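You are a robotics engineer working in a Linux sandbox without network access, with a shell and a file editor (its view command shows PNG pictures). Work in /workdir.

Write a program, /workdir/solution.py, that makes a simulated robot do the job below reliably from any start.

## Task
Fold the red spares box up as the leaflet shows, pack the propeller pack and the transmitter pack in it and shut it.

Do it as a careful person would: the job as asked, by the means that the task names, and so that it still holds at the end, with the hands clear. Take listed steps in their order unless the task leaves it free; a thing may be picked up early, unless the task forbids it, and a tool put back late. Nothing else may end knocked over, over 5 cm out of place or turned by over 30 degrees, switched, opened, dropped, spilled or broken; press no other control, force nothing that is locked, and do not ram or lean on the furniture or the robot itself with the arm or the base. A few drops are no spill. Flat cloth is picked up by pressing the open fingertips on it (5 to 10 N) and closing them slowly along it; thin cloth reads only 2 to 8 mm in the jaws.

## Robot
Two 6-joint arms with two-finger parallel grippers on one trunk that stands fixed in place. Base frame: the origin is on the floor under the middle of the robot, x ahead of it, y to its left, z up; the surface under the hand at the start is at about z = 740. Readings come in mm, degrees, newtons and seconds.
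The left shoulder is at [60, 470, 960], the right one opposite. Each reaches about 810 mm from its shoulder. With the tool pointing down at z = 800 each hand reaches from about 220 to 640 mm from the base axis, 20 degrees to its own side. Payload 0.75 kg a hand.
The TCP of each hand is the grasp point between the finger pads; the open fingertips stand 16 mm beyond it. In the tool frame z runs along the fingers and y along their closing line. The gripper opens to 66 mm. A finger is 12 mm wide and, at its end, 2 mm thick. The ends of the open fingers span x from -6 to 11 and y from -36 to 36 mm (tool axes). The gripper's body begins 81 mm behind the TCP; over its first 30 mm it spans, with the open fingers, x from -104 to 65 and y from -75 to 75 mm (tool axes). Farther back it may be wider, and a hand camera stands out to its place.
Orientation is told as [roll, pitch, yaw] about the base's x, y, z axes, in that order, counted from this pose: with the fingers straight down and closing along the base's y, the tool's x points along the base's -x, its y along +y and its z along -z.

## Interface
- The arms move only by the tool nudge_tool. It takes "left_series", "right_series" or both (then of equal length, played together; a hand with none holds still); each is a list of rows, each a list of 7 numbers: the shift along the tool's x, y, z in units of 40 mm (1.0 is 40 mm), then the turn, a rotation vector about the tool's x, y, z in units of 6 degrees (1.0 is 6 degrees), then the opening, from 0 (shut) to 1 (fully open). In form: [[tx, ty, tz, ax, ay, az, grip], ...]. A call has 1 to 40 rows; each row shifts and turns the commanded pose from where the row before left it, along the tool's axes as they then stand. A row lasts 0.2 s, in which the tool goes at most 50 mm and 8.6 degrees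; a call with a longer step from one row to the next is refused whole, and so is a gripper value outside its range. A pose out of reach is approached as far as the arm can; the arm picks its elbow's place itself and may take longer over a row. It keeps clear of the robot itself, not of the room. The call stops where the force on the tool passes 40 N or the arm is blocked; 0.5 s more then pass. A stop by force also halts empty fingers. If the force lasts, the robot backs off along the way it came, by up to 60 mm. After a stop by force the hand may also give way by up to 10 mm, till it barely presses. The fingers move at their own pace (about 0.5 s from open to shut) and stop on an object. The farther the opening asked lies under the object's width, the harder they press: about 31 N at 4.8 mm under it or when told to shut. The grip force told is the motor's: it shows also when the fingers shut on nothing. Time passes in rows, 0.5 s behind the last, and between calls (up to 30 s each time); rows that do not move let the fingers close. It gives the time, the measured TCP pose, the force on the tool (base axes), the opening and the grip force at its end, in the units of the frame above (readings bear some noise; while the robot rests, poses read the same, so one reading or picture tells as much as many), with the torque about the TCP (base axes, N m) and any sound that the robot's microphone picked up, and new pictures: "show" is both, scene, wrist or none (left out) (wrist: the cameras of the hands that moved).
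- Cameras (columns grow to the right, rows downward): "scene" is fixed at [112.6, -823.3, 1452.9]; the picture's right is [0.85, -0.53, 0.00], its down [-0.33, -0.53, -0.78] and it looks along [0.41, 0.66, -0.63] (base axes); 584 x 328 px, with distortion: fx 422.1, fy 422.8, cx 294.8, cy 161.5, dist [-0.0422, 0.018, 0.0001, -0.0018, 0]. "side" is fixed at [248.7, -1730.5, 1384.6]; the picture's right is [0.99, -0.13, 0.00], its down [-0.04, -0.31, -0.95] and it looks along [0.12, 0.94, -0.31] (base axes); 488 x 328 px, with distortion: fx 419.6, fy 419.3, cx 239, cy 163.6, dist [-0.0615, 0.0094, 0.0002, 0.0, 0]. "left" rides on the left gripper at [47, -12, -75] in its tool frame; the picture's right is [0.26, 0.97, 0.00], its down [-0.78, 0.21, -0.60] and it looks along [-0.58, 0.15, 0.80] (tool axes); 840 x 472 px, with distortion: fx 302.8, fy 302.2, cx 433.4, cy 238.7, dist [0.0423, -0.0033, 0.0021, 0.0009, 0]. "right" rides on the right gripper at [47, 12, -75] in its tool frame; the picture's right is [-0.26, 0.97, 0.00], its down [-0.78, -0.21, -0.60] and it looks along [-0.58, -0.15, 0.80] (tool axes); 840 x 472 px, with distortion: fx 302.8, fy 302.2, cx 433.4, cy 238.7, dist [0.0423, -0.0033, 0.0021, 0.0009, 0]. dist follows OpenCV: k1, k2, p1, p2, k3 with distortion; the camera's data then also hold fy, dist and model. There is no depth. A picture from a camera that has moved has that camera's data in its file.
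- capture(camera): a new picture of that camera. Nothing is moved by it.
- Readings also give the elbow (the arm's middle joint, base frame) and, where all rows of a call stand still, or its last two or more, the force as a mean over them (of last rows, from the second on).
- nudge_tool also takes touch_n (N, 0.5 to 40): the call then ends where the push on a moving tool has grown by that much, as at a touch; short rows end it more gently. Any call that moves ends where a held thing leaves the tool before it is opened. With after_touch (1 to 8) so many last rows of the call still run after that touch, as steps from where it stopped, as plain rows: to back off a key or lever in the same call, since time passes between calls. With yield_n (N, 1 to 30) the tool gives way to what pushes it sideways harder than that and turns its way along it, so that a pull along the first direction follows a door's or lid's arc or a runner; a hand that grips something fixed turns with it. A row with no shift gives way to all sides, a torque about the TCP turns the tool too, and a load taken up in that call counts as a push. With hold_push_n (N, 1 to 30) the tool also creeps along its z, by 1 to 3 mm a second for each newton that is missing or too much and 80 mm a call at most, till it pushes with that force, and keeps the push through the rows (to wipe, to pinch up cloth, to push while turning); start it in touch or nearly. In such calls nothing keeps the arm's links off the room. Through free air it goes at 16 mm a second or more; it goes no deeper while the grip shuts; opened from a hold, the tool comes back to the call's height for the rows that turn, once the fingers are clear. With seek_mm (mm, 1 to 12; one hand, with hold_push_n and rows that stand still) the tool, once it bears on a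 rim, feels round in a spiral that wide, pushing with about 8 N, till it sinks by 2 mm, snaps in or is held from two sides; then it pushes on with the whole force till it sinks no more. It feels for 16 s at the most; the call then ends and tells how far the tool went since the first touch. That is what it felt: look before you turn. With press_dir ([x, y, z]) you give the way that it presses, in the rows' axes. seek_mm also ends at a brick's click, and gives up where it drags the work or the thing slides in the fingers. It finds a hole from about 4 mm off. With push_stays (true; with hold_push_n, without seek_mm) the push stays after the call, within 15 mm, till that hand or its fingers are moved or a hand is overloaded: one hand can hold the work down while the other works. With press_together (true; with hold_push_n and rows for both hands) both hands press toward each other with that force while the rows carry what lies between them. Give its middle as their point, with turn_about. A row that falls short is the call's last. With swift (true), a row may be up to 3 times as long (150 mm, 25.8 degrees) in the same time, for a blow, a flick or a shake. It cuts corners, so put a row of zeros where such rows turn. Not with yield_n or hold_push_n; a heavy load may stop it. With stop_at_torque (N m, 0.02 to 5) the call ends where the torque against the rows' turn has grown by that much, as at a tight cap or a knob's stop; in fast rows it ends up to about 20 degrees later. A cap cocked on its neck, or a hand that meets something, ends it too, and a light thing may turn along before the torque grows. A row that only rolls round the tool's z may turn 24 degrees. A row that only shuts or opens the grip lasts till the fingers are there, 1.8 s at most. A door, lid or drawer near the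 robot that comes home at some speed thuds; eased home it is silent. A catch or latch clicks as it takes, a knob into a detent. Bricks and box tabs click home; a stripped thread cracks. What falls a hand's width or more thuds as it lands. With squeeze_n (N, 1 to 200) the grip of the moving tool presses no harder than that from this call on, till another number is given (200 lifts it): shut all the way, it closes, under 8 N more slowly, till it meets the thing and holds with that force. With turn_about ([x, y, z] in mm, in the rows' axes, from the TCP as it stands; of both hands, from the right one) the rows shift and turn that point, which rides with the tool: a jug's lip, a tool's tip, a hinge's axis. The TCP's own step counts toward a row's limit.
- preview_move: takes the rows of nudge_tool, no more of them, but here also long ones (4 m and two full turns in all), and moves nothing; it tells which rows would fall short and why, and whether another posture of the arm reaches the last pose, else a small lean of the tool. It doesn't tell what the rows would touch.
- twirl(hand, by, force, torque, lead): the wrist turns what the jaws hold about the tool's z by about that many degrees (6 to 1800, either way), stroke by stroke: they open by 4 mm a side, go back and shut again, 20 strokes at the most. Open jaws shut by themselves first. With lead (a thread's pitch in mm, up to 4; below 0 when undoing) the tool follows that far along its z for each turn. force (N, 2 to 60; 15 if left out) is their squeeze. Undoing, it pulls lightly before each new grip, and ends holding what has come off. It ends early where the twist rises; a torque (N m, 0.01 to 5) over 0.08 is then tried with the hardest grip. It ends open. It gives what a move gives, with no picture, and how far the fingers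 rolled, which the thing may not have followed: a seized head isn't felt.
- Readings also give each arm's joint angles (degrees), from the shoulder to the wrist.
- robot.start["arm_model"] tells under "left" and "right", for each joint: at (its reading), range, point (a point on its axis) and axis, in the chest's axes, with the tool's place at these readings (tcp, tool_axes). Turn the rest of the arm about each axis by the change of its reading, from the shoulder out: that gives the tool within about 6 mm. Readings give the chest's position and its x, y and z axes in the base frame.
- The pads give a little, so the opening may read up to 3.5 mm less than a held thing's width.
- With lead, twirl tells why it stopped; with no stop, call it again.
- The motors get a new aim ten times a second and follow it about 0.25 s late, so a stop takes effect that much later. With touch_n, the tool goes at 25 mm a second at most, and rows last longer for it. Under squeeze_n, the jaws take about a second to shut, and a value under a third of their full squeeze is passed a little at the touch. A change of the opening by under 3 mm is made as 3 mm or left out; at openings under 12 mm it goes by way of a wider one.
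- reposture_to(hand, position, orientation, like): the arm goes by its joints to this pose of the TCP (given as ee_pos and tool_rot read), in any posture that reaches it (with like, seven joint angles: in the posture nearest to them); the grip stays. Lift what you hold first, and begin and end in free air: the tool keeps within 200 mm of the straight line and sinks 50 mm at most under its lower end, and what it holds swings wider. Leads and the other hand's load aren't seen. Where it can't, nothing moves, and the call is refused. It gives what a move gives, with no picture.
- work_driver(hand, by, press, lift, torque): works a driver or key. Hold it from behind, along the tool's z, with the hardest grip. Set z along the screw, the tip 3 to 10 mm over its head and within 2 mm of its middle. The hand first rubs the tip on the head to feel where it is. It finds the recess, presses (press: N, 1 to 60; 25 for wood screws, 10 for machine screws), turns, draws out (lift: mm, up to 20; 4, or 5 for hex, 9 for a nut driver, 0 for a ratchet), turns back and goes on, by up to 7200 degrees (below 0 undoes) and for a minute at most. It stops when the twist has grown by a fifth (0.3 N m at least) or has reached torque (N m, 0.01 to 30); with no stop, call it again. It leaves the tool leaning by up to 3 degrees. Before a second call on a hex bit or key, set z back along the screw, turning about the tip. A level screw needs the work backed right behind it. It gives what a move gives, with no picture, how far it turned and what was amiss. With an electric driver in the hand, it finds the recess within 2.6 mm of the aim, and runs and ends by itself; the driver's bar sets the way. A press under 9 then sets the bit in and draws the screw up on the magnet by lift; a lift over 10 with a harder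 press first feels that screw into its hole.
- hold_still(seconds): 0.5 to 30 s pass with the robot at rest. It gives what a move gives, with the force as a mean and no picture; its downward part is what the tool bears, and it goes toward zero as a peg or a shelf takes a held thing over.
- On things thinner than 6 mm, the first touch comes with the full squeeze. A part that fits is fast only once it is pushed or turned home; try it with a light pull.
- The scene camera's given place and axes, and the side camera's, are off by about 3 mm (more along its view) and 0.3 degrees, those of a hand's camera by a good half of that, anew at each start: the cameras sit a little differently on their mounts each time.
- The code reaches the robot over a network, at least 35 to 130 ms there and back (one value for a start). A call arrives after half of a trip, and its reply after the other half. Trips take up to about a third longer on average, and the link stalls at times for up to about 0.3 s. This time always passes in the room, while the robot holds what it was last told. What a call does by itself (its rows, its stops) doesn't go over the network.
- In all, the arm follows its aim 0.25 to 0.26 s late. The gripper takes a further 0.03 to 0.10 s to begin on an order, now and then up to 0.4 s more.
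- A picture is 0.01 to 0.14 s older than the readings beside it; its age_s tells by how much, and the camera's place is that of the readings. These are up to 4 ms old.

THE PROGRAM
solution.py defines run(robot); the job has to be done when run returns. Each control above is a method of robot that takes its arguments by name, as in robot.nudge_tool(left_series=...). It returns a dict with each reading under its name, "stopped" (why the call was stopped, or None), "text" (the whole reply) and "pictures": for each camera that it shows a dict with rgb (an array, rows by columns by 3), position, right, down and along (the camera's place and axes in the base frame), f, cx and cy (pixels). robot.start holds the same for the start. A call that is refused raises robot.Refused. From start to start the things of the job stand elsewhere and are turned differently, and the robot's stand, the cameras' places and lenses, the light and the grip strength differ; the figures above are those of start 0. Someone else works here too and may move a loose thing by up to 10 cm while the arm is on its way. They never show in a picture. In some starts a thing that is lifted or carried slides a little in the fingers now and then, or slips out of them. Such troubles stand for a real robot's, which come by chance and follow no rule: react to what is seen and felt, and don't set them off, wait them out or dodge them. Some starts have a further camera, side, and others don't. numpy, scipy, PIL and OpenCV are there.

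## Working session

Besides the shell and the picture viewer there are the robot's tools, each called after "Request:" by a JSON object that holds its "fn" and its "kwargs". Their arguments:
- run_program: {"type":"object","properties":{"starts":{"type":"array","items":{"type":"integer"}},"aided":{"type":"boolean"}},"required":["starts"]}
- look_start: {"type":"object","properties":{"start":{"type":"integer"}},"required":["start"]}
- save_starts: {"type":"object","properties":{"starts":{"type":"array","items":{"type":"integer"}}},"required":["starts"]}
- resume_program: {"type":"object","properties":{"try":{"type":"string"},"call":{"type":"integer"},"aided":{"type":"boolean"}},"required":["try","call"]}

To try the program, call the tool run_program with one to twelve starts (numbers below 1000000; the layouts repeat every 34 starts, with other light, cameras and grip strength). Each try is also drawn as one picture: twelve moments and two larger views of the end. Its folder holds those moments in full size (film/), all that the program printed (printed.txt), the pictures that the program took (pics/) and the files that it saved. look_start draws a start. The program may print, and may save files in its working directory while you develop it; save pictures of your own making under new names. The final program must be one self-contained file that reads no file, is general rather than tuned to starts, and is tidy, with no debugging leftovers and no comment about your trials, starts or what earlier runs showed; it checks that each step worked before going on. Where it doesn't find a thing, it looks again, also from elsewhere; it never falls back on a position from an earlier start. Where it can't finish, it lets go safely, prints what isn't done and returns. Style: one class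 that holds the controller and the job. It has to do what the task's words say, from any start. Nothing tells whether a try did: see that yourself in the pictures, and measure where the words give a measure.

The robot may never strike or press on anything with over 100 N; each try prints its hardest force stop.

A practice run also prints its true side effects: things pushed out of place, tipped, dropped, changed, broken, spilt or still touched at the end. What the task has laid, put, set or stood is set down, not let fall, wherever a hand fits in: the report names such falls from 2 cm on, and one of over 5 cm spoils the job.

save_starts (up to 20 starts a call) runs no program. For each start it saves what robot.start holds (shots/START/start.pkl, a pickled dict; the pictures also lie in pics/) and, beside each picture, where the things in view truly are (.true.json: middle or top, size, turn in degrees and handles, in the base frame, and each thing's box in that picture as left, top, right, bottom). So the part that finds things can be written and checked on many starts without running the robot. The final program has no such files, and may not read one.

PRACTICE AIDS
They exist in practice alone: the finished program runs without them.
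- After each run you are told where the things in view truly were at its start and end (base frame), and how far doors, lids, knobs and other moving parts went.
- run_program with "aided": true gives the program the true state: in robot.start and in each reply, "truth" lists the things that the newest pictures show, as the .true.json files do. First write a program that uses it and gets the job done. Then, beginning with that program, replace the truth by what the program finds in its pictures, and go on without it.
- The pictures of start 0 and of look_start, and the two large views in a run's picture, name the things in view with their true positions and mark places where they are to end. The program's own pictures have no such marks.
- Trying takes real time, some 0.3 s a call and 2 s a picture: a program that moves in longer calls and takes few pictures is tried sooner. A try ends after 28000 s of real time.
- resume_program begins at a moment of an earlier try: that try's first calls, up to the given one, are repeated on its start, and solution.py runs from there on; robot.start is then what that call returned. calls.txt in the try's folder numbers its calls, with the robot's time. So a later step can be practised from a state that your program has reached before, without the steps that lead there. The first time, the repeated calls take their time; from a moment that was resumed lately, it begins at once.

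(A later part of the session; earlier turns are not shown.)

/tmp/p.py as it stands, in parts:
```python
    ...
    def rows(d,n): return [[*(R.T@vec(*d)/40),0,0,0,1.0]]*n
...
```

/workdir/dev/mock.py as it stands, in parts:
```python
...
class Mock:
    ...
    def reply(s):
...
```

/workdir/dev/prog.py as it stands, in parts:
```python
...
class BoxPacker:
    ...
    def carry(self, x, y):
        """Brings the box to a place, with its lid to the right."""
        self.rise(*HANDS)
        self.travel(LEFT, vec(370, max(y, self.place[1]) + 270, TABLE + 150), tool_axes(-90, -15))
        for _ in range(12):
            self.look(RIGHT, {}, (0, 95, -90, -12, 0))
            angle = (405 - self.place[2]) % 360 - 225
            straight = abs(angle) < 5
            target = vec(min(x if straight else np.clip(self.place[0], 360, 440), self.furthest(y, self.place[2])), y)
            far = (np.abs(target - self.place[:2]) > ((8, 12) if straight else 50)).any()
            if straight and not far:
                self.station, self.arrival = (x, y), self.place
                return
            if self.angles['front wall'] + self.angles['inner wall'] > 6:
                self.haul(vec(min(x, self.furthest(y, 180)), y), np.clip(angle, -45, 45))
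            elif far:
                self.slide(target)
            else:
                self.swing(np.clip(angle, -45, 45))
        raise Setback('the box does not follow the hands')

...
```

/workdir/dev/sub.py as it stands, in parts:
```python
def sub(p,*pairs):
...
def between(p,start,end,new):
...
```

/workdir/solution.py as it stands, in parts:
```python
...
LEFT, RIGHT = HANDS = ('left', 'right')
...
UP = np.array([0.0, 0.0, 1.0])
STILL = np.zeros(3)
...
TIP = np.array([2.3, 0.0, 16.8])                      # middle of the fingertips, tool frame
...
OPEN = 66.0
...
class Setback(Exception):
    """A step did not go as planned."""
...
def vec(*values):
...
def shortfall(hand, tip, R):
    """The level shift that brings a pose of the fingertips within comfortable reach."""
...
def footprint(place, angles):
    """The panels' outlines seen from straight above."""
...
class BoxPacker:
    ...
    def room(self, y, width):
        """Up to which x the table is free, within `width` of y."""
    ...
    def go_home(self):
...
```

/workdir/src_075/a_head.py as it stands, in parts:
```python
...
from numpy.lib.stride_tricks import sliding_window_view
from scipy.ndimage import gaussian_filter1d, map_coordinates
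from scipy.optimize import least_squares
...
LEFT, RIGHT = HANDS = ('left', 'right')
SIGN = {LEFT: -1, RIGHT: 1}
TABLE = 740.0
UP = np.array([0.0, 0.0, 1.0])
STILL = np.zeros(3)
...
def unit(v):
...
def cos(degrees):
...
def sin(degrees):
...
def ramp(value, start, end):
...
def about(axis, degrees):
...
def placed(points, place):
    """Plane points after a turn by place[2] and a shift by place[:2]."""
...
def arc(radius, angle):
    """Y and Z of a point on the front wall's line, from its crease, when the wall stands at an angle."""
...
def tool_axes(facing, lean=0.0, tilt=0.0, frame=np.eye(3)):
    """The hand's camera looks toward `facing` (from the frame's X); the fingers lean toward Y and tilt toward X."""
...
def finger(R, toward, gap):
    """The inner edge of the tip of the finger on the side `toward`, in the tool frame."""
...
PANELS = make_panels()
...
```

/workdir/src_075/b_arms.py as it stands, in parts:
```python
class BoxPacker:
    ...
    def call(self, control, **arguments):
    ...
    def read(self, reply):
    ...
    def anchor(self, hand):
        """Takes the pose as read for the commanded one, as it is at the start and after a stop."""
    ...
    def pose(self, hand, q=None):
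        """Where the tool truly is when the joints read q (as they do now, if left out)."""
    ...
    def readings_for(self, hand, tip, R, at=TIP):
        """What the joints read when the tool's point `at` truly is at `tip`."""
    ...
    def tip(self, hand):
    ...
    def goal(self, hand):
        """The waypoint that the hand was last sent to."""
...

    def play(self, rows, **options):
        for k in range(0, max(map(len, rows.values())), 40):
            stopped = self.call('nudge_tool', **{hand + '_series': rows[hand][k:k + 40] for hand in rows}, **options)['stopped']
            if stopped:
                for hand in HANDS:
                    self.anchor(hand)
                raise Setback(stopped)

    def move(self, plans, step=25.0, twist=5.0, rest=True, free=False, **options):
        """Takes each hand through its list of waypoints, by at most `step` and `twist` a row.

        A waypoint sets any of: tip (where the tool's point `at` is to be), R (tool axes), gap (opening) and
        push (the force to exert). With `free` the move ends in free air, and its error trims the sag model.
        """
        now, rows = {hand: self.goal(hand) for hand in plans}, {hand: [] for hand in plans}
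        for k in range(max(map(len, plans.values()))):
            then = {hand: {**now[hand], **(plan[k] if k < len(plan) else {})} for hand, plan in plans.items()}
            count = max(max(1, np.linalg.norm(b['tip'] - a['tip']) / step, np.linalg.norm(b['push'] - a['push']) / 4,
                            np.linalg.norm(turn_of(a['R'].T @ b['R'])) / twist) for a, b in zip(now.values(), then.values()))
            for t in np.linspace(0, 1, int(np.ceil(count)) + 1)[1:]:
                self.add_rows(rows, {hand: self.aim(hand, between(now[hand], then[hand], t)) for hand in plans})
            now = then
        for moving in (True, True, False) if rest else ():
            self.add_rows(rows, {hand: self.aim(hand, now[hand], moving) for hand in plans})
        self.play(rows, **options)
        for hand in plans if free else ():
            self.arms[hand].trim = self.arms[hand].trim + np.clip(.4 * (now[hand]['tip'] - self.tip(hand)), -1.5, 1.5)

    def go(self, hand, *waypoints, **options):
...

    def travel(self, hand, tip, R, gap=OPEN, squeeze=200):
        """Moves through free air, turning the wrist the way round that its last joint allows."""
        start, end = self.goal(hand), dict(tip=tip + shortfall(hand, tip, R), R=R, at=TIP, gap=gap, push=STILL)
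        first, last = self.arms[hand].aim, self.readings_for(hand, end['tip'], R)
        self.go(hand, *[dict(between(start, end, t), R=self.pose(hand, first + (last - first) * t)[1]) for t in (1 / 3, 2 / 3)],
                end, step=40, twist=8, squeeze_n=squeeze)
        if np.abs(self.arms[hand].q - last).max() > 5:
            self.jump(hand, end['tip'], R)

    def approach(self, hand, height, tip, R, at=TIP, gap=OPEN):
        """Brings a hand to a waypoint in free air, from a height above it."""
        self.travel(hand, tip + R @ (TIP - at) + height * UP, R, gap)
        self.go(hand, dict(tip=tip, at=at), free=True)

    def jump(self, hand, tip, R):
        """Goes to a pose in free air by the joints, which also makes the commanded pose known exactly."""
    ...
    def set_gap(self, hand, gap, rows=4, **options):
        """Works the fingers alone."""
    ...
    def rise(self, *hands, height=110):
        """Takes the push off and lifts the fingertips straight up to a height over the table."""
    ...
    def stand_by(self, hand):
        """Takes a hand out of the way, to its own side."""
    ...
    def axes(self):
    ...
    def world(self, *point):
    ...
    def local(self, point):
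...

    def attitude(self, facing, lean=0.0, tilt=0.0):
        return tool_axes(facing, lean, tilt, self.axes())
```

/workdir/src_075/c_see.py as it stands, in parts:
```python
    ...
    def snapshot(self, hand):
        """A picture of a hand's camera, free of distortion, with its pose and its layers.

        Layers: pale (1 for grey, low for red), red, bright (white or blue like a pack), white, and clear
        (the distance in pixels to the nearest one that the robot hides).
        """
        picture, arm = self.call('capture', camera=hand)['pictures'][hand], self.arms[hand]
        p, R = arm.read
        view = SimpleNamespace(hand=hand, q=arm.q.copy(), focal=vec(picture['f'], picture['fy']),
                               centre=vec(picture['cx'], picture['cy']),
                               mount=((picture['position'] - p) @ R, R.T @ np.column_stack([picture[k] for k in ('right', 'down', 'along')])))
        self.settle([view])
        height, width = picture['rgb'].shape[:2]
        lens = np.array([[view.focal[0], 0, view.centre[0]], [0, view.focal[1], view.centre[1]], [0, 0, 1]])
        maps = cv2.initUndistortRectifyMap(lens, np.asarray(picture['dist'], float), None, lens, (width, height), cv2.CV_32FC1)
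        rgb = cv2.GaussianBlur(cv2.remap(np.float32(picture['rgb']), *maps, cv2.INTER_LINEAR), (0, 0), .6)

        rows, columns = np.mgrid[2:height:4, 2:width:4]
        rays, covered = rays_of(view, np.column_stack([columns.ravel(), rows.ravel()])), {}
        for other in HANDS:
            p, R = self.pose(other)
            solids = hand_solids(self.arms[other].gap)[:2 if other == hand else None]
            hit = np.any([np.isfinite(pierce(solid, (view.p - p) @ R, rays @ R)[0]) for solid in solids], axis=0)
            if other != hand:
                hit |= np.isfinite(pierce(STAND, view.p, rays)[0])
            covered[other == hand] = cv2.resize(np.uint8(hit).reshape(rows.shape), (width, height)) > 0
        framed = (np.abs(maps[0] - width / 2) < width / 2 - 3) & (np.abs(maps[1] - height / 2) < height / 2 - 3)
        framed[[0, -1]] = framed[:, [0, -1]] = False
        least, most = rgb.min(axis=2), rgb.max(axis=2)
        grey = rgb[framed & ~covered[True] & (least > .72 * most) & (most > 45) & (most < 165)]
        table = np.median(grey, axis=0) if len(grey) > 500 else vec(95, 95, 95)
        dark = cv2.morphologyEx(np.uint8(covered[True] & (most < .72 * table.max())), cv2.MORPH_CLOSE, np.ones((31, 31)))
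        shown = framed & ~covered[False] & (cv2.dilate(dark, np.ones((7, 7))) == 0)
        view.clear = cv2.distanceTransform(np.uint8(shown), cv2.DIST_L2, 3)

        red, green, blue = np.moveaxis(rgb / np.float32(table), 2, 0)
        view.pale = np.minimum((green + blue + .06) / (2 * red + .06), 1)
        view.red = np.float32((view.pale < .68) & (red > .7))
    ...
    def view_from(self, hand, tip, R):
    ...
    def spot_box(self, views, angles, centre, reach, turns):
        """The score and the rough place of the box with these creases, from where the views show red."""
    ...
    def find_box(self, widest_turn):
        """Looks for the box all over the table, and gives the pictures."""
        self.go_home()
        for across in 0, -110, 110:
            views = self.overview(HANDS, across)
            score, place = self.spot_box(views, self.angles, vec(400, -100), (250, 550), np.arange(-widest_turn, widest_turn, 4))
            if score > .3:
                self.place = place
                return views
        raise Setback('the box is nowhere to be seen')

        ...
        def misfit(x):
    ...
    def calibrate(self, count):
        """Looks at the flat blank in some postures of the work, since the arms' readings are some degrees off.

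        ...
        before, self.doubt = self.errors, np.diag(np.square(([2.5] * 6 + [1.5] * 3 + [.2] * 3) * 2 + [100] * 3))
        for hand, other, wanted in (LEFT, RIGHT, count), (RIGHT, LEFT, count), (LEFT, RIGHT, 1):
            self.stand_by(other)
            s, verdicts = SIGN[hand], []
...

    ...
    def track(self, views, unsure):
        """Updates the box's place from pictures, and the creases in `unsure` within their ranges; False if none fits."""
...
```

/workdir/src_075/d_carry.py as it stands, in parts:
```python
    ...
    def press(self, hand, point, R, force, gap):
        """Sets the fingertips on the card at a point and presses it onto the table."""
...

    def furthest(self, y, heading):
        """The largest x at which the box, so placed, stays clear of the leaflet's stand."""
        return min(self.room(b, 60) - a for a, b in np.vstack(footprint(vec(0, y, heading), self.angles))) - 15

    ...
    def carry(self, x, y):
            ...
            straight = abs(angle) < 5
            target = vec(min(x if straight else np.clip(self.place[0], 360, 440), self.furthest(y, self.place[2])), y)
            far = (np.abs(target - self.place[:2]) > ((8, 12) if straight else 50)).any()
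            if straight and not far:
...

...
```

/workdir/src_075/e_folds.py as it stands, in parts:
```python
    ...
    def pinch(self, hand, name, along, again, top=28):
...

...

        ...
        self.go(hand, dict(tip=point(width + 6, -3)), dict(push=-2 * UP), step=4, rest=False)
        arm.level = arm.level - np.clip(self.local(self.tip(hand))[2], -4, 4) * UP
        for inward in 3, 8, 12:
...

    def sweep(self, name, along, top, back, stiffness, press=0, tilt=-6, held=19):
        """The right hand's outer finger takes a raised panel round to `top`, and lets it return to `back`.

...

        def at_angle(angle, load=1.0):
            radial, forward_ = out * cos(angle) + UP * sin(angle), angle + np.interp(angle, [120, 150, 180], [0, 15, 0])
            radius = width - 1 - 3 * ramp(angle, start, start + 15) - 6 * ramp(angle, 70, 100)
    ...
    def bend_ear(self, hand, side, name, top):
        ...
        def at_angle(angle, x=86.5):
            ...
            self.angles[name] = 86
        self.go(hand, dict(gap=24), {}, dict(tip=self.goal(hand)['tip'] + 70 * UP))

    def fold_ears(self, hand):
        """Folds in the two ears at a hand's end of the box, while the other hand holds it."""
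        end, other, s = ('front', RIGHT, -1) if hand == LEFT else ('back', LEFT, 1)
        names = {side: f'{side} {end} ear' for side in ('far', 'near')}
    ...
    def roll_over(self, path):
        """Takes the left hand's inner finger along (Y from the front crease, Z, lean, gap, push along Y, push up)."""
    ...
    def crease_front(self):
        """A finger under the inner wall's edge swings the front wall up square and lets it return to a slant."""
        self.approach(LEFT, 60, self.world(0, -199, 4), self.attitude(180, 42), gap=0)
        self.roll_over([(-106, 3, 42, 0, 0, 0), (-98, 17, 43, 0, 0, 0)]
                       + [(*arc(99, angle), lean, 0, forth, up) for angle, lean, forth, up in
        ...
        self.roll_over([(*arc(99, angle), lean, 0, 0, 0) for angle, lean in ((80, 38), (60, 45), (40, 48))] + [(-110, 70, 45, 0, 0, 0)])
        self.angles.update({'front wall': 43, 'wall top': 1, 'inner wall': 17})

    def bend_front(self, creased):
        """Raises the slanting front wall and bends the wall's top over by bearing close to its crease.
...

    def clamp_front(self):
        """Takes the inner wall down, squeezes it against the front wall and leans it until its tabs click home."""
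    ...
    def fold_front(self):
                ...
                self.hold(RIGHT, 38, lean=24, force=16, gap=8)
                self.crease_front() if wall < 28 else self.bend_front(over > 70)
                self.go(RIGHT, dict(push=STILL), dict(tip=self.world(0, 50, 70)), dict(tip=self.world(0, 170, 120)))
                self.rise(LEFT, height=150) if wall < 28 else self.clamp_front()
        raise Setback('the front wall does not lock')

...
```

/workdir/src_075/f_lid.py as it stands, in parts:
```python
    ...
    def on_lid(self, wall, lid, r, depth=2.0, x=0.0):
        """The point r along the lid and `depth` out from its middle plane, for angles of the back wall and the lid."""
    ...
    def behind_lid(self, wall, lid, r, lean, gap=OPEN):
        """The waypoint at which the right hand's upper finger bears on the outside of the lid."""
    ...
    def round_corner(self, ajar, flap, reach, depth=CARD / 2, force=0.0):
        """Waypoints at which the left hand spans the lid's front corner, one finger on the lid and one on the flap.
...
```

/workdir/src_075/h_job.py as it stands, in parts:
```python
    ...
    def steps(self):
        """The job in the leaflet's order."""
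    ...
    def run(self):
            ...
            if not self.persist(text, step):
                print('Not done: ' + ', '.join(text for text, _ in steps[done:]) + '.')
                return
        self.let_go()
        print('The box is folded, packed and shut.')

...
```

```bash
cd /workdir && python3 - <<'E'
import sys; sys.path.insert(0,'dev')
from sub import *
between('src/b_arms.py','    def play(self','    def move(self','''    def fell_short(self):
        """What kept an arm from the last call's poses, if anything did."""
        return ', '.join(f'{key}: {value}' for key, value in self.reply.items() if 'out of reach' in key)

    def play(self, rows, **options):
        for k in range(0, max(map(len, rows.values())), 40):
            series = {hand + '_series': rows[hand][k:k + 40] for hand in rows}
            trouble = self.call('nudge_tool', **series, **options)['stopped'] or self.fell_short()
            if trouble:
                for hand in HANDS:
                    self.anchor(hand)
                raise Setback(trouble)

''')
between('src/b_arms.py','    def travel(self','    def approach(self','''    def travel(self, hand, tip, R, gap=OPEN, squeeze=200):
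        """Moves through free air, turning the wrist the way round that its last joint allows."""
        start, end = self.goal(hand), dict(tip=tip + shortfall(hand, tip, R), R=R, at=TIP, gap=gap, push=STILL)
        first, last = self.arms[hand].aim, self.readings_for(hand, end['tip'], R)
        way = [dict(between(start, end, t), R=self.pose(hand, first + (last - first) * t)[1]) for t in (1 / 3, 2 / 3)]
        try:
            self.go(hand, *way, end, step=40, twist=8, squeeze_n=squeeze)
        except Setback:
            if self.reply['stopped'] or not self.fell_short():
                raise
        if self.fell_short() or np.abs(self.arms[hand].q - last).max() > 5:
            self.jump(hand, end['tip'], R)
            self.set_gap(hand, gap, 1)

''')
sub('src/e_folds.py',
 ("arm.level = arm.level - np.clip(self.local(self.tip(hand))[2], -4, 4) * UP","arm.level = np.clip(arm.level[2] - self.local(self.tip(hand))[2], -4, 4) * UP"),
 ("""                self.crease_front() if wall < 28 else self.bend_front(over > 70)
                self.go(RIGHT, dict(push=STILL), dict(tip=self.world(0, 50, 70)), dict(tip=self.world(0, 170, 120)))
                self.rise(LEFT, height=150) if wall < 28 else self.clamp_front()
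""","""                if wall < 28:
                    self.crease_front()
                    self.leave_base()
                    self.rise(LEFT, height=150)
                else:
                    self.bend_front(over > 70)
                    self.leave_base()
                    self.clamp_front()
"""),
 ("    def clamp_front(self):",'''    def leave_base(self):
        """Takes the right hand out of the box, between the back ears."""
        self.go(RIGHT, dict(push=STILL), dict(tip=self.world(0, 50, 70)), dict(tip=self.world(0, 170, 120)))

    def clamp_front(self):'''))
sub('src/d_carry.py',
 ("def furthest(self, y, heading):","def furthest(self, y, heading, margin=15):"),
 ("        return min(self.room(b, 60) - a for a, b in np.vstack(footprint(vec(0, y, heading), self.angles))) - 15",
  "        corners = np.vstack(footprint(vec(0, y, heading), self.angles))\n        return min(self.room(b, 60) - a for a, b in corners) - margin"),
 ("            target = vec(min(x if straight else np.clip(self.place[0], 360, 440), self.furthest(y, self.place[2])), y)\n",
  "            wanted, margin = (x, 4) if straight else (np.clip(self.place[0], 360, 440), 15)\n            target = vec(min(wanted, self.furthest(y, self.place[2], margin)), y)\n"))
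sub('src/h_job.py',
 ("""                print('Not done: ' + ', '.join(text for text, _ in steps[done:]) + '.')
                return
""","""                print('Not done: ' + ', '.join(text for text, _ in steps[done:]) + '.')
                return
            print(f'Done: {text}.')
"""))
E
./b.sh; cp solution.py /tmp/before.py; awk 'length>120 {print FILENAME":"FNR":"$0}' src/*.py | sed 's/^src\///' 
```

```text
a_head.py:197:                                    outline=np.array(outline, float)) for name, (parent, hinge, out, outline) in plan.items()}
a_head.py:235:    return np.vstack([(p.points + slid * p.tangents) @ frames[name][0].T + frames[name][1] for name, p in PANELS.items()])
a_head.py:341:            step[free] = -np.linalg.solve(certainty, slopes.T @ (weights * residual) + (state - first)[free] / spread[free] ** 2)
a_head.py:363:            misfit[k] += np.minimum((colours[:, 1] / colours[:, 0] - found) ** 2, .12).sum() * len(rows) / max(len(found), 1)
a_head.py:392:            cv2.fillPoly(shape, [np.round((placed(outline, vec(0, 0, heading)) / cell + radius) * 16).astype(np.int32)], 1, shift=4)
b_arms.py:85:        count = 1 + int(max(max(np.linalg.norm(shift) / 48, np.linalg.norm(twist) / 8.3) for shift, twist in steps.values()))
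b_arms.py:117:                            np.linalg.norm(turn_of(a['R'].T @ b['R'])) / twist) for a, b in zip(now.values(), then.values()))
b_arms.py:165:        self.move({hand: [dict(push=STILL), dict(tip=vec(*tip[:2], max(tip[2], TABLE + height)))] for hand, tip in tips.items()})
c_see.py:23:                               mount=((picture['position'] - p) @ R, R.T @ np.column_stack([picture[k] for k in ('right', 'down', 'along')])))
c_see.py:27:        maps = cv2.initUndistortRectifyMap(lens, np.asarray(picture['dist'], float), None, lens, (width, height), cv2.CV_32FC1)
c_see.py:44:        dark = cv2.morphologyEx(np.uint8(covered[True] & (most < .72 * table.max())), cv2.MORPH_CLOSE, np.ones((31, 31)))
c_see.py:54:        cv2.drawContours(view.bright, cv2.findContours(patches, cv2.RETR_EXTERNAL, cv2.CHAIN_APPROX_SIMPLE)[0], -1, 1, cv2.FILLED)
c_see.py:63:        return [self.view_from(hand, vec(370 + 1.5 * tilt, across + (190 if hand == LEFT else -290), TABLE + 320), tool_axes(0, 0, tilt))
c_see.py:75:            score, place = self.spot_box(views, self.angles, vec(400, -100), (250, 550), np.arange(-widest_turn, widest_turn, 4))
c_see.py:178:        others = [{name: low + share * (high - low) for name, (low, high) in unsure.items()} for share in (.5, .05, .85)]
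c_see.py:186:        """Updates the box's place from pictures, and the creases in `unsure` within their ranges; False if none fits."""
d_carry.py:29:        self.go(RIGHT, dict(push=4 * unit(shift) - 10 * UP), dict(tip=self.goal(RIGHT)['tip'] + shift), dict(push=-10 * UP), step=10)
d_carry.py:36:            return dict(tip=vec(*placed((86.5 * side, -10), place), TABLE + z), R=tool_axes(-90, -lean, 0, about(2, place[2])))
d_carry.py:56:            path.append(vec(min(path[-1][0], self.furthest(self.place[1], heading + angle / 8)), self.place[1], heading))
d_carry.py:66:            track = min(tracks.values(), key=lambda track: (s * track[:, 1]).max() + 10 * max(280 - track[:, 0].min(), 0))
d_carry.py:68:            self.press(hand, track[0], min(leans, key=lambda R: sum(np.linalg.norm(shortfall(hand, p, R)) for p in track)), 10, 0)
d_carry.py:69:            plans[hand] = [dict(tip=b + 2 * UP, push=3 * unit(b - a + 1e-6) - 10 * UP) for a, b in zip(track, track[1:])]
e_folds.py:17:        """Starts a flat panel: one finger pins the card behind the crease, the other bears on the edge and tips it up."""
e_folds.py:66:            force = stiffness * ramp(angle, start - 10, 135) + ((press - stiffness) * ramp(angle, 135, top) if press else 0)
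e_folds.py:68:            return dict(tip=tip, R=R, gap=gap, at=finger(R, out, gap), push=load * force * (UP * cos(forward_) - out * sin(forward_)))
e_folds.py:71:            self.move({RIGHT: waypoints, LEFT: [dict(push=-held * UP - w['push'] * (1, 1, 0)) for w in waypoints]}, step=8)
e_folds.py:123:        self.approach(hand, 70, gap=60, **at_angle(start, 86.5 + 45 / np.tan(np.radians(np.clip(self.angles[side + ' side'], 60, 100)))))
e_folds.py:179:                          ((20, 44, 0, 1), (32, 45, 1, 2), (45, 45, 2, 2), (58, 45, 2, 1), (71, 42, 3, 0), (84, 38, 3, 0), (97, 34, 3, 0))])
e_folds.py:181:        self.roll_over([(*arc(99, angle), lean, 0, 0, 0) for angle, lean in ((80, 38), (60, 45), (40, 48))] + [(-110, 70, 45, 0, 0, 0)])
e_folds.py:191:            self.roll_over([(-50, 52, 45, 34, 0, 0), (-12, 58, 45, 32, 1, 0), (5, 60, 45, 32, 2, 0), (20, 56, 42, 34, 2, -2),
e_folds.py:196:                            (*arc(68.5, 58), 50, 10, 2, 1), (*arc(68.5, 70), 46, 25, 3, 1), (*arc(68.5, 82), 42, 38, 4, 0),
e_folds.py:198:            for waypoint in (7, 69, 36, 44, 12, -6), (14, 65, 32, 44, 12, -11), (19, 57, 26, 44, 6, -12), (20, 47, 18, 44, -1, -9):
e_folds.py:228:        """Folds the front wall up, and the wall's top and the inner wall over the ears, until both tabs have clicked."""
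f_lid.py:11:        """The left hand holds the box down by its front wall, with the thin fingertips across the creases, not in them."""
f_lid.py:31:        self.go(RIGHT, dict(gap=30), {}, {}, dict(tip=self.goal(RIGHT)['tip'] + self.axes() @ vec(0, -10, 70)), squeeze_n=200)
f_lid.py:39:            path = [dict(tip=self.on_lid(wall + (50 - wall) * t, lid + (4 - lid) * t, 153) + under, R=self.attitude(180, -55))
f_lid.py:45:        self.go(RIGHT, dict(first, tip=first['tip'] + 45 * back + 15 * UP), dict(tip=first['tip'] + 22 * back), free=True)
f_lid.py:71:                self.go(RIGHT, dict(tip=self.on_lid(70, 10, 90)), dict(tip=self.on_lid(50, 4, 120)), dict(tip=self.world(0, 300, 150)), step=10)
f_lid.py:87:        return {LEFT: [dict(tip=upper, R=R, gap=gap, at=finger(R, back, gap), push=force * back)], RIGHT: [dict(push=-force * back)]}
f_lid.py:93:        self.go(RIGHT, *[self.behind_lid(90, lid, 60, lean) for lid, lean in ((30, -50), (45, -45), (55, -40), (62, -35))
f_lid.py:96:        self.go(LEFT, dict(tip=self.world(0, -110, 175), R=self.attitude(180, 15), gap=OPEN), *self.round_corner(42, 55, 40, 8)[LEFT], step=12)
f_lid.py:97:        for stage in ((30, 55, 38, 6), (24, 56, 34), (24, 75, 32, 1.4, 1), (24, 95, 32, 1.4, 1.7), (23, 115, 32, 1.4, 2.5),
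f_lid.py:102:            self.go(LEFT, dict(tip=self.on_lid(90, 90 - ajar, 130), R=R, gap=OPEN, at=finger(R, self.axes()[:, 1], OPEN), push=-force * UP), step=6)
f_lid.py:104:        self.go(RIGHT, dict(tip=self.goal(RIGHT)['tip'] + self.axes() @ vec(0, 15, 40)), dict(tip=self.world(0, 150, 150)), step=10)
g_packs.py:10:        """Upright tool axes along a heading, the way round that leaves the left wrist's last joint nearest to `like`."""
g_packs.py:39:        R = min((tool_axes(0, 0, tilt, frame) for tilt in (15, 25, 35, 42, 48)), key=lambda R: np.linalg.norm(shortfall(LEFT, spot, R)))
g_packs.py:41:        self.go(LEFT, dict(push=2 * unit(shift) - 5 * UP), dict(tip=self.goal(LEFT)['tip'] + shift, R=tool_axes(0, 0, 10, frame)),
g_packs.py:65:        """Takes a pack, carries it at a height and sets it down at a place; if that goes wrong it puts the pack back."""
```

```bash
cd /workdir && sed -i 's/np\.linalg\.norm(/norm(/g' src/*.py && python3 - <<'E'
import sys; sys.path.insert(0,'dev')
from sub import *
sub('src/a_head.py',
 ("from scipy.ndimage","from numpy.linalg import norm\nfrom scipy.ndimage"),
 ("""outline=np.array(outline, float)) for name, (parent, hinge, out, outline) in plan.items()}""",
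  """outline=np.array(outline, float))
              for name, (parent, hinge, out, outline) in plan.items()}"""),
 ("@ frames[name][0].T + frames[name][1] for name, p in PANELS.items()])","@ frames[name][0].T + frames[name][1]\n                      for name, p in PANELS.items()])"),
 ("            step[free] = -np.linalg.solve(certainty, slopes.T @ (weights * residual) + (state - first)[free] / spread[free] ** 2)",
  "            gradient = slopes.T @ (weights * residual) + (state - first)[free] / spread[free] ** 2\n            step[free] = -np.linalg.solve(certainty, gradient)"),
 ("            misfit[k] += np.minimum((colours[:, 1] / colours[:, 0] - found) ** 2, .12).sum() * len(rows) / max(len(found), 1)",
  "            unlike = np.minimum((colours[:, 1] / colours[:, 0] - found) ** 2, .12)\n            misfit[k] += unlike.sum() * len(rows) / max(len(found), 1)"),
 ("            cv2.fillPoly(shape, [np.round((placed(outline, vec(0, 0, heading)) / cell + radius) * 16).astype(np.int32)], 1, shift=4)",
  "            corners = placed(outline, vec(0, 0, heading)) / cell + radius\n            cv2.fillPoly(shape, [np.round(corners * 16).astype(np.int32)], 1, shift=4)"))
sub('src/b_arms.py',
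 ("            self.set_gap(hand, gap, 1)\n",""),
 ("        self.move({hand: [dict(push=STILL), dict(tip=vec(*tip[:2], max(tip[2], TABLE + height)))] for hand, tip in tips.items()})",
  "        self.move({hand: [dict(push=STILL), dict(tip=vec(*tip[:2], max(tip[2], TABLE + height)))]\n                   for hand, tip in tips.items()})"))
sub('src/c_see.py',
 ("""        view = SimpleNamespace(hand=hand, q=arm.q.copy(), focal=vec(picture['f'], picture['fy']),
                               centre=vec(picture['cx'], picture['cy']),
                               mount=((picture['position'] - p) @ R, R.T @ np.column_stack([picture[k] for k in ('right', 'down', 'along')])))
""","""        axes = np.column_stack([picture[key] for key in ('right', 'down', 'along')])
        view = SimpleNamespace(hand=hand, q=arm.q.copy(), mount=((picture['position'] - p) @ R, R.T @ axes),
                               focal=vec(picture['f'], picture['fy']), centre=vec(picture['cx'], picture['cy']))
"""),
 ("        maps = cv2.initUndistortRectifyMap(lens, np.asarray(picture['dist'], float), None, lens, (width, height), cv2.CV_32FC1)",
  "        maps = cv2.initUndistortRectifyMap(lens, vec(*picture['dist']), None, lens, (width, height), cv2.CV_32FC1)"),
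 ("        dark = cv2.morphologyEx(np.uint8(covered[True] & (most < .72 * table.max())), cv2.MORPH_CLOSE, np.ones((31, 31)))\n        shown = framed & ~covered[False] & (cv2.dilate(dark, np.ones((7, 7))) == 0)",
  "        fingers = np.uint8(covered[hand] & (most < .72 * table.max()))\n        fingers = cv2.dilate(cv2.morphologyEx(fingers, cv2.MORPH_CLOSE, np.ones((31, 31))), np.ones((7, 7)))\n        shown = framed & ~covered[OTHER[hand]] & (fingers == 0)"),
 ("covered[other == hand] =","covered[other] ="),
 ("~covered[True] & (least","~covered[hand] & (least"),
 ("        cv2.drawContours(view.bright, cv2.findContours(patches, cv2.RETR_EXTERNAL, cv2.CHAIN_APPROX_SIMPLE)[0], -1, 1, cv2.FILLED)",
  "        contours = cv2.findContours(patches, cv2.RETR_EXTERNAL, cv2.CHAIN_APPROX_SIMPLE)[0]\n        cv2.drawContours(view.bright, contours, -1, 1, cv2.FILLED)"),
 ("        return [self.view_from(hand, vec(370 + 1.5 * tilt, across + (190 if hand == LEFT else -290), TABLE + 320), tool_axes(0, 0, tilt))",
  "        y = {LEFT: across + 190, RIGHT: across - 290}\n        return [self.view_from(hand, vec(370 + 1.5 * tilt, y[hand], TABLE + 320), tool_axes(0, 0, tilt))"),
 ("            score, place = self.spot_box(views, self.angles, vec(400, -100), (250, 550), np.arange(-widest_turn, widest_turn, 4))",
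  "            score, place = self.spot_box(views, self.angles, vec(400, -100), (250, 550), turns)"),
 ("        self.go_home()\n        for across in 0, -110, 110:\n","        self.go_home()\n        turns = np.arange(-widest_turn, widest_turn, 4)\n        for across in 0, -110, 110:\n"),
 ("for name, (low, high) in unsure.items()} for share in (.5, .05, .85)]","for name, (low, high) in unsure.items()}\n                  for share in (.5, .05, .85)]"),
 ('"""Updates the box\'s place from pictures, and the creases in `unsure` within their ranges; False if none fits."""','"""Updates the box\'s place, and the creases in `unsure` within their ranges; False if the views don\'t fit."""'),
 ("""        for hand, other, wanted in (LEFT, RIGHT, count), (RIGHT, LEFT, count), (LEFT, RIGHT, 1):
            self.stand_by(other)""","""        for hand, wanted in (LEFT, count), (RIGHT, count), (LEFT, 1):
            self.stand_by(OTHER[hand])"""))
sub('src/a_head.py',("SIGN = {LEFT: -1, RIGHT: 1}\n","SIGN = {LEFT: -1, RIGHT: 1}\nOTHER = {LEFT: RIGHT, RIGHT: LEFT}\n"))
sub('src/d_carry.py',
 ("dict(tip=self.goal(RIGHT)['tip'] + shift), dict(push=-10 * UP), step=10)","dict(tip=self.goal(RIGHT)['tip'] + shift),\n                dict(push=-10 * UP), step=10)"),
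 ("TABLE + z), R=tool_axes(-90, -lean, 0, about(2, place[2])))","TABLE + z),\n                        R=tool_axes(-90, -lean, 0, about(2, place[2])))"),
 ("            path.append(vec(min(path[-1][0], self.furthest(self.place[1], heading + angle / 8)), self.place[1], heading))",
  "            x, y = path[-1][:2]\n            path.append(vec(min(x, self.furthest(y, heading + angle / 8)), y, heading))"),
 ("key=lambda track: (s * track[:, 1]).max() + 10 * max(280 - track[:, 0].min(), 0))","key=lambda t: (s * t[:, 1]).max() + 10 * max(280 - t[:, 0].min(), 0))"),
 ("            self.press(hand, track[0], min(leans, key=lambda R: sum(norm(shortfall(hand, p, R)) for p in track)), 10, 0)",
  "            R = min(leans, key=lambda R: sum(norm(shortfall(hand, p, R)) for p in track))\n            self.press(hand, track[0], R, 10, 0)"),
 ("push=3 * unit(b - a + 1e-6) - 10 * UP) for a, b in zip(track, track[1:])]","push=3 * unit(b - a + 1e-6) - 10 * UP)\n                           for a, b in zip(track, track[1:])]"))
sub('src/e_folds.py',
 ("Starts a flat panel: one finger pins the card behind the crease, the other bears on the edge and tips it up.","Starts a flat panel: one finger pins the card behind the crease, the other tips the panel up by its edge."),
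 ("            radial, forward_ = out * cos(angle) + UP * sin(angle), angle + np.interp(angle, [120, 150, 180], [0, 15, 0])",
  "            radial = out * cos(angle) + UP * sin(angle)\n            ahead = angle + np.interp(angle, [120, 150, 180], [0, 15, 0])"),
 ("            force = stiffness * ramp(angle, start - 10, 135) + ((press - stiffness) * ramp(angle, 135, top) if press else 0)\n",
  "            force = stiffness * ramp(angle, start - 10, 135)\n            if press:\n                force += (press - stiffness) * ramp(angle, 135, top)\n"),
 ("at=finger(R, out, gap), push=load * force * (UP * cos(forward_) - out * sin(forward_)))","at=finger(R, out, gap),\n                        push=load * force * (UP * cos(ahead) - out * sin(ahead)))"),
 ("            self.move({RIGHT: waypoints, LEFT: [dict(push=-held * UP - w['push'] * (1, 1, 0)) for w in waypoints]}, step=8)",
  "            holds = [dict(push=-19 * UP - waypoint['push'] * (1, 1, 0)) for waypoint in waypoints]\n            self.move({RIGHT: waypoints, LEFT: holds}, step=8)"),
 ("press=0, tilt=-6, held=19):","press=0, tilt=-6):"),
 ("        self.approach(hand, 70, gap=60, **at_angle(start, 86.5 + 45 / np.tan(np.radians(np.clip(self.angles[side + ' side'], 60, 100)))))",
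  "        splay = 45 / np.tan(np.radians(np.clip(self.angles[side + ' side'], 60, 100)))\n        self.approach(hand, 70, gap=60, **at_angle(start, 86.5 + splay))"),
 ("        end, other, s = ('front', RIGHT, -1) if hand == LEFT else ('back', LEFT, 1)","        end, other, s = 'front' if hand == LEFT else 'back', OTHER[hand], SIGN[hand]"),
 ("Folds the front wall up, and the wall's top and the inner wall over the ears, until both tabs have clicked.","Folds the front wall up, and its top and the inner wall over the ears, until both tabs have clicked."))
between('src/e_folds.py',"        self.roll_over([(-106, 3, 42","        self.angles.update({'front wall': 43","""        rising = (20, 44, 0, 1), (32, 45, 1, 2), (45, 45, 2, 2), (58, 45, 2, 1), (71, 42, 3, 0), (84, 38, 3, 0), (97, 34, 3, 0)
        self.roll_over([(-106, 3, 42, 0, 0, 0), (-98, 17, 43, 0, 0, 0)]
                       + [(*arc(99, angle), lean, 0, forth, up) for angle, lean, forth, up in rising])
        self.call('hold_still', seconds=3)
        self.roll_over([(*arc(99, angle), lean, 0, 0, 0) for angle, lean in ((80, 38), (60, 45), (40, 48))]
                       + [(-110, 70, 45, 0, 0, 0)])
""".replace("rising = (20, 44, 0, 1), (32, 45, 1, 2), (45, 45, 2, 2), (58, 45, 2, 1), (71, 42, 3, 0), (84, 38, 3, 0), (97, 34, 3, 0)","rising = [(20, 44, 0, 1), (32, 45, 1, 2), (45, 45, 2, 2), (58, 45, 2, 1),\n                  (71, 42, 3, 0), (84, 38, 3, 0), (97, 34, 3, 0)]"))
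between('src/e_folds.py',"            self.roll_over([(-50, 52","    def leave_base","""            self.roll_over([(-50, 52, 45, 34, 0, 0), (-12, 58, 45, 32, 1, 0), (5, 60, 45, 32, 2, 0),
                            (20, 56, 42, 34, 2, -2), (21, 47, 25, 38, 0, -7)])
        else:
            self.approach(LEFT, 60, self.world(0, -185, 36), self.attitude(180, 50), gap=0)
            self.roll_over([(*arc(80, 30), 52, 0, 0, 0), (*arc(68.5, 32), 55, 0, 0, 0), (*arc(68.5, 45), 53, 0, 1, 1),
                            (*arc(68.5, 58), 50, 10, 2, 1), (*arc(68.5, 70), 46, 25, 3, 1),
                            (*arc(68.5, 82), 42, 38, 4, 0), (1, 70, 39, 42, 6, -1)])
            for waypoint in ((7, 69, 36, 44, 12, -6), (14, 65, 32, 44, 12, -11),
                             (19, 57, 26, 44, 6, -12), (20, 47, 18, 44, -1, -9)):
                self.roll_over([waypoint])

""")
sub('src/f_lid.py',
 ("The left hand holds the box down by its front wall, with the thin fingertips across the creases, not in them.","The left hand holds the box down by its front wall, its thin fingertips across the creases."),
 ("        self.go(RIGHT, dict(gap=30), {}, {}, dict(tip=self.goal(RIGHT)['tip'] + self.axes() @ vec(0, -10, 70)), squeeze_n=200)",
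  "        self.go(RIGHT, dict(gap=30), {}, {}, self.shifted(RIGHT, 0, -10, 70), squeeze_n=200)"),
 ("153) + under, R=self.attitude(180, -55))\n                    for t in np.linspace(0, 1, 4)]","153) + under,\n                         R=self.attitude(180, -55)) for t in np.linspace(0, 1, 4)]"),
 ("dict(tip=first['tip'] + 22 * back), free=True)","dict(tip=first['tip'] + 22 * back),\n                free=True)"),
 ("dict(tip=self.on_lid(50, 4, 120)), dict(tip=self.world(0, 300, 150)), step=10)","dict(tip=self.on_lid(50, 4, 120)),\n                        dict(tip=self.world(0, 300, 150)), step=10)"),
 ("push=force * back)], RIGHT: [dict(push=-force * back)]}","push=force * back)],\n                RIGHT: [dict(push=-force * back)]}"),
 ("        self.go(RIGHT, *[self.behind_lid(90, lid, 60, lean) for lid, lean in ((30, -50), (45, -45), (55, -40), (62, -35))\n                         if lid >= min(self.angles['lid'], 62)], step=8)",
  "        tipping = (30, -50), (45, -45), (55, -40), (62, -35)\n        self.go(RIGHT, *[self.behind_lid(90, lid, 60, lean) for lid, lean in tipping\n                         if lid >= min(self.angles['lid'], 62)], step=8)"),
 ("gap=OPEN), *self.round_corner(42, 55, 40, 8)[LEFT], step=12)","gap=OPEN),\n                *self.round_corner(42, 55, 40, 8)[LEFT], step=12)"),
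 ("(24, 95, 32, 1.4, 1.7), (23, 115, 32, 1.4, 2.5),\n                      (14,","(24, 95, 32, 1.4, 1.7),\n                      (23, 115, 32, 1.4, 2.5), (14,"),
 ("at=finger(R, self.axes()[:, 1], OPEN), push=-force * UP), step=6)","at=finger(R, self.axes()[:, 1], OPEN),\n                               push=-force * UP), step=6)"),
 ("dict(tip=self.goal(RIGHT)['tip'] + self.axes() @ vec(0, 15, 40)), dict","self.shifted(RIGHT, 0, 15, 40), dict"))
sub('src/e_folds.py',("dict(tip=self.goal(hand)['tip'] + 70 * UP))","self.shifted(hand, 0, 0, 70))"))
sub('src/b_arms.py',("    def attitude(self",'''    def shifted(self, hand, *shift):
        """The waypoint that lies so far from the hand's last one."""
        return dict(tip=self.goal(hand)['tip'] + self.axes() @ vec(*shift))

    def attitude(self'''))
sub('src/g_packs.py',
 ("Upright tool axes along a heading, the way round that leaves the left wrist's last joint nearest to `like`.","Upright tool axes along a heading, the way round that has the left arm's last joint nearest to `like`."),
 ("        R = min((tool_axes(0, 0, tilt, frame) for tilt in (15, 25, 35, 42, 48)), key=lambda R: norm(shortfall(LEFT, spot, R)))",
  "        tilts = [tool_axes(0, 0, tilt, frame) for tilt in (15, 25, 35, 42, 48)]\n        R = min(tilts, key=lambda R: norm(shortfall(LEFT, spot, R)))"),
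 ("dict(push=2 * unit(shift) - 5 * UP), dict(tip=self.goal(LEFT)['tip'] + shift, R=tool_axes(0, 0, 10, frame)),\n","dict(push=2 * unit(shift) - 5 * UP),\n                dict(tip=self.goal(LEFT)['tip'] + shift, R=tool_axes(0, 0, 10, frame)),\n"),
 ("Takes a pack, carries it at a height and sets it down at a place; if that goes wrong it puts the pack back.","Takes a pack, carries it at a height and sets it down at a place, or else puts it back."))
E
./b.sh; awk 'length>120 {print FILENAME":"FNR":"$0}' src/*.py; python3 - <<'E'
import ast,re,collections
src=open('/workdir/solution.py').read(); t=ast.parse(src)
words=collections.Counter(re.findall(r'[A-Za-z_]\w*',src))
defs=[n.name for n in ast.walk(t) if isinstance(n,(ast.FunctionDef,ast.ClassDef))]+[x.id for n in t.body if isinstance(n,ast.Assign) for tg in n.targets for x in ast.walk(tg) if isinstance(x,ast.Name)]+[a.asname or a.name for n in t.body if isinstance(n,(ast.Import,ast.ImportFrom)) for a in n.names]
print('unused',[d for d in defs if words[d]<2])
for f in ast.walk(t):
    if isinstance(f,ast.FunctionDef):
        st={n.id for n in ast.walk(f) if isinstance(n,ast.Name) and isinstance(n.ctx,ast.Store)}|{a.arg for a in f.args.args}; ld={n.id for n in ast.walk(f) if isinstance(n,ast.Name) and isinstance(n.ctx,ast.Load)}
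        if st-ld-{'_'}: print(f.name,st-ld-{'_'})
import builtins,symtable
g={s.get_name() for s in symtable.symtable(src,'x','exec').get_symbols() if s.is_assigned() or s.is_imported() or s.is_namespace()}
def walk(tb):
    for s in tb.get_symbols():
        if s.is_global() and s.get_name() not in g and not hasattr(builtins,s.get_name()): print('undefined',tb.get_name(),s.get_name())
    for c in tb.get_children(): walk(c)
walk(symtable.symtable(src,'x','exec'))
E
grep -n "OTHER\|\bnorm\b" dev/tail.py | head -3
```

```text
src/f_lid.py:107:            self.go(LEFT, dict(tip=self.on_lid(90, 90 - ajar, 130), R=R, gap=OPEN, at=finger(R, self.axes()[:, 1], OPEN),
unused ['__init__']
camera {'self'}
along_pack {'self'}
43:                if np.linalg.norm(r.get(h+'_contact_force',0))>33: print(f'   ! {s.n} F{h[0]}',vec(*r[h+'_contact_force']),[f.name for f in traceback.extract_stack()[-6:-3]])
```

```bash
cd /workdir && python3 - <<'E'
import sys; sys.path.insert(0,'dev')
from sub import *
sub('src/d_carry.py',("self.furthest(y, 180))","self.furthest(y, 180, 4))"))
sub('src/f_lid.py',("R=R, gap=OPEN, at=finger(R, self.axes()[:, 1], OPEN),\n                               push=-force * UP), step=6)","R=R, gap=OPEN,\n                               at=finger(R, self.axes()[:, 1], OPEN), push=-force * UP), step=6)"))
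E
./b.sh /tmp/w.py; awk 'length>120' dev/prog.py | wc -l
```

```text
0
```

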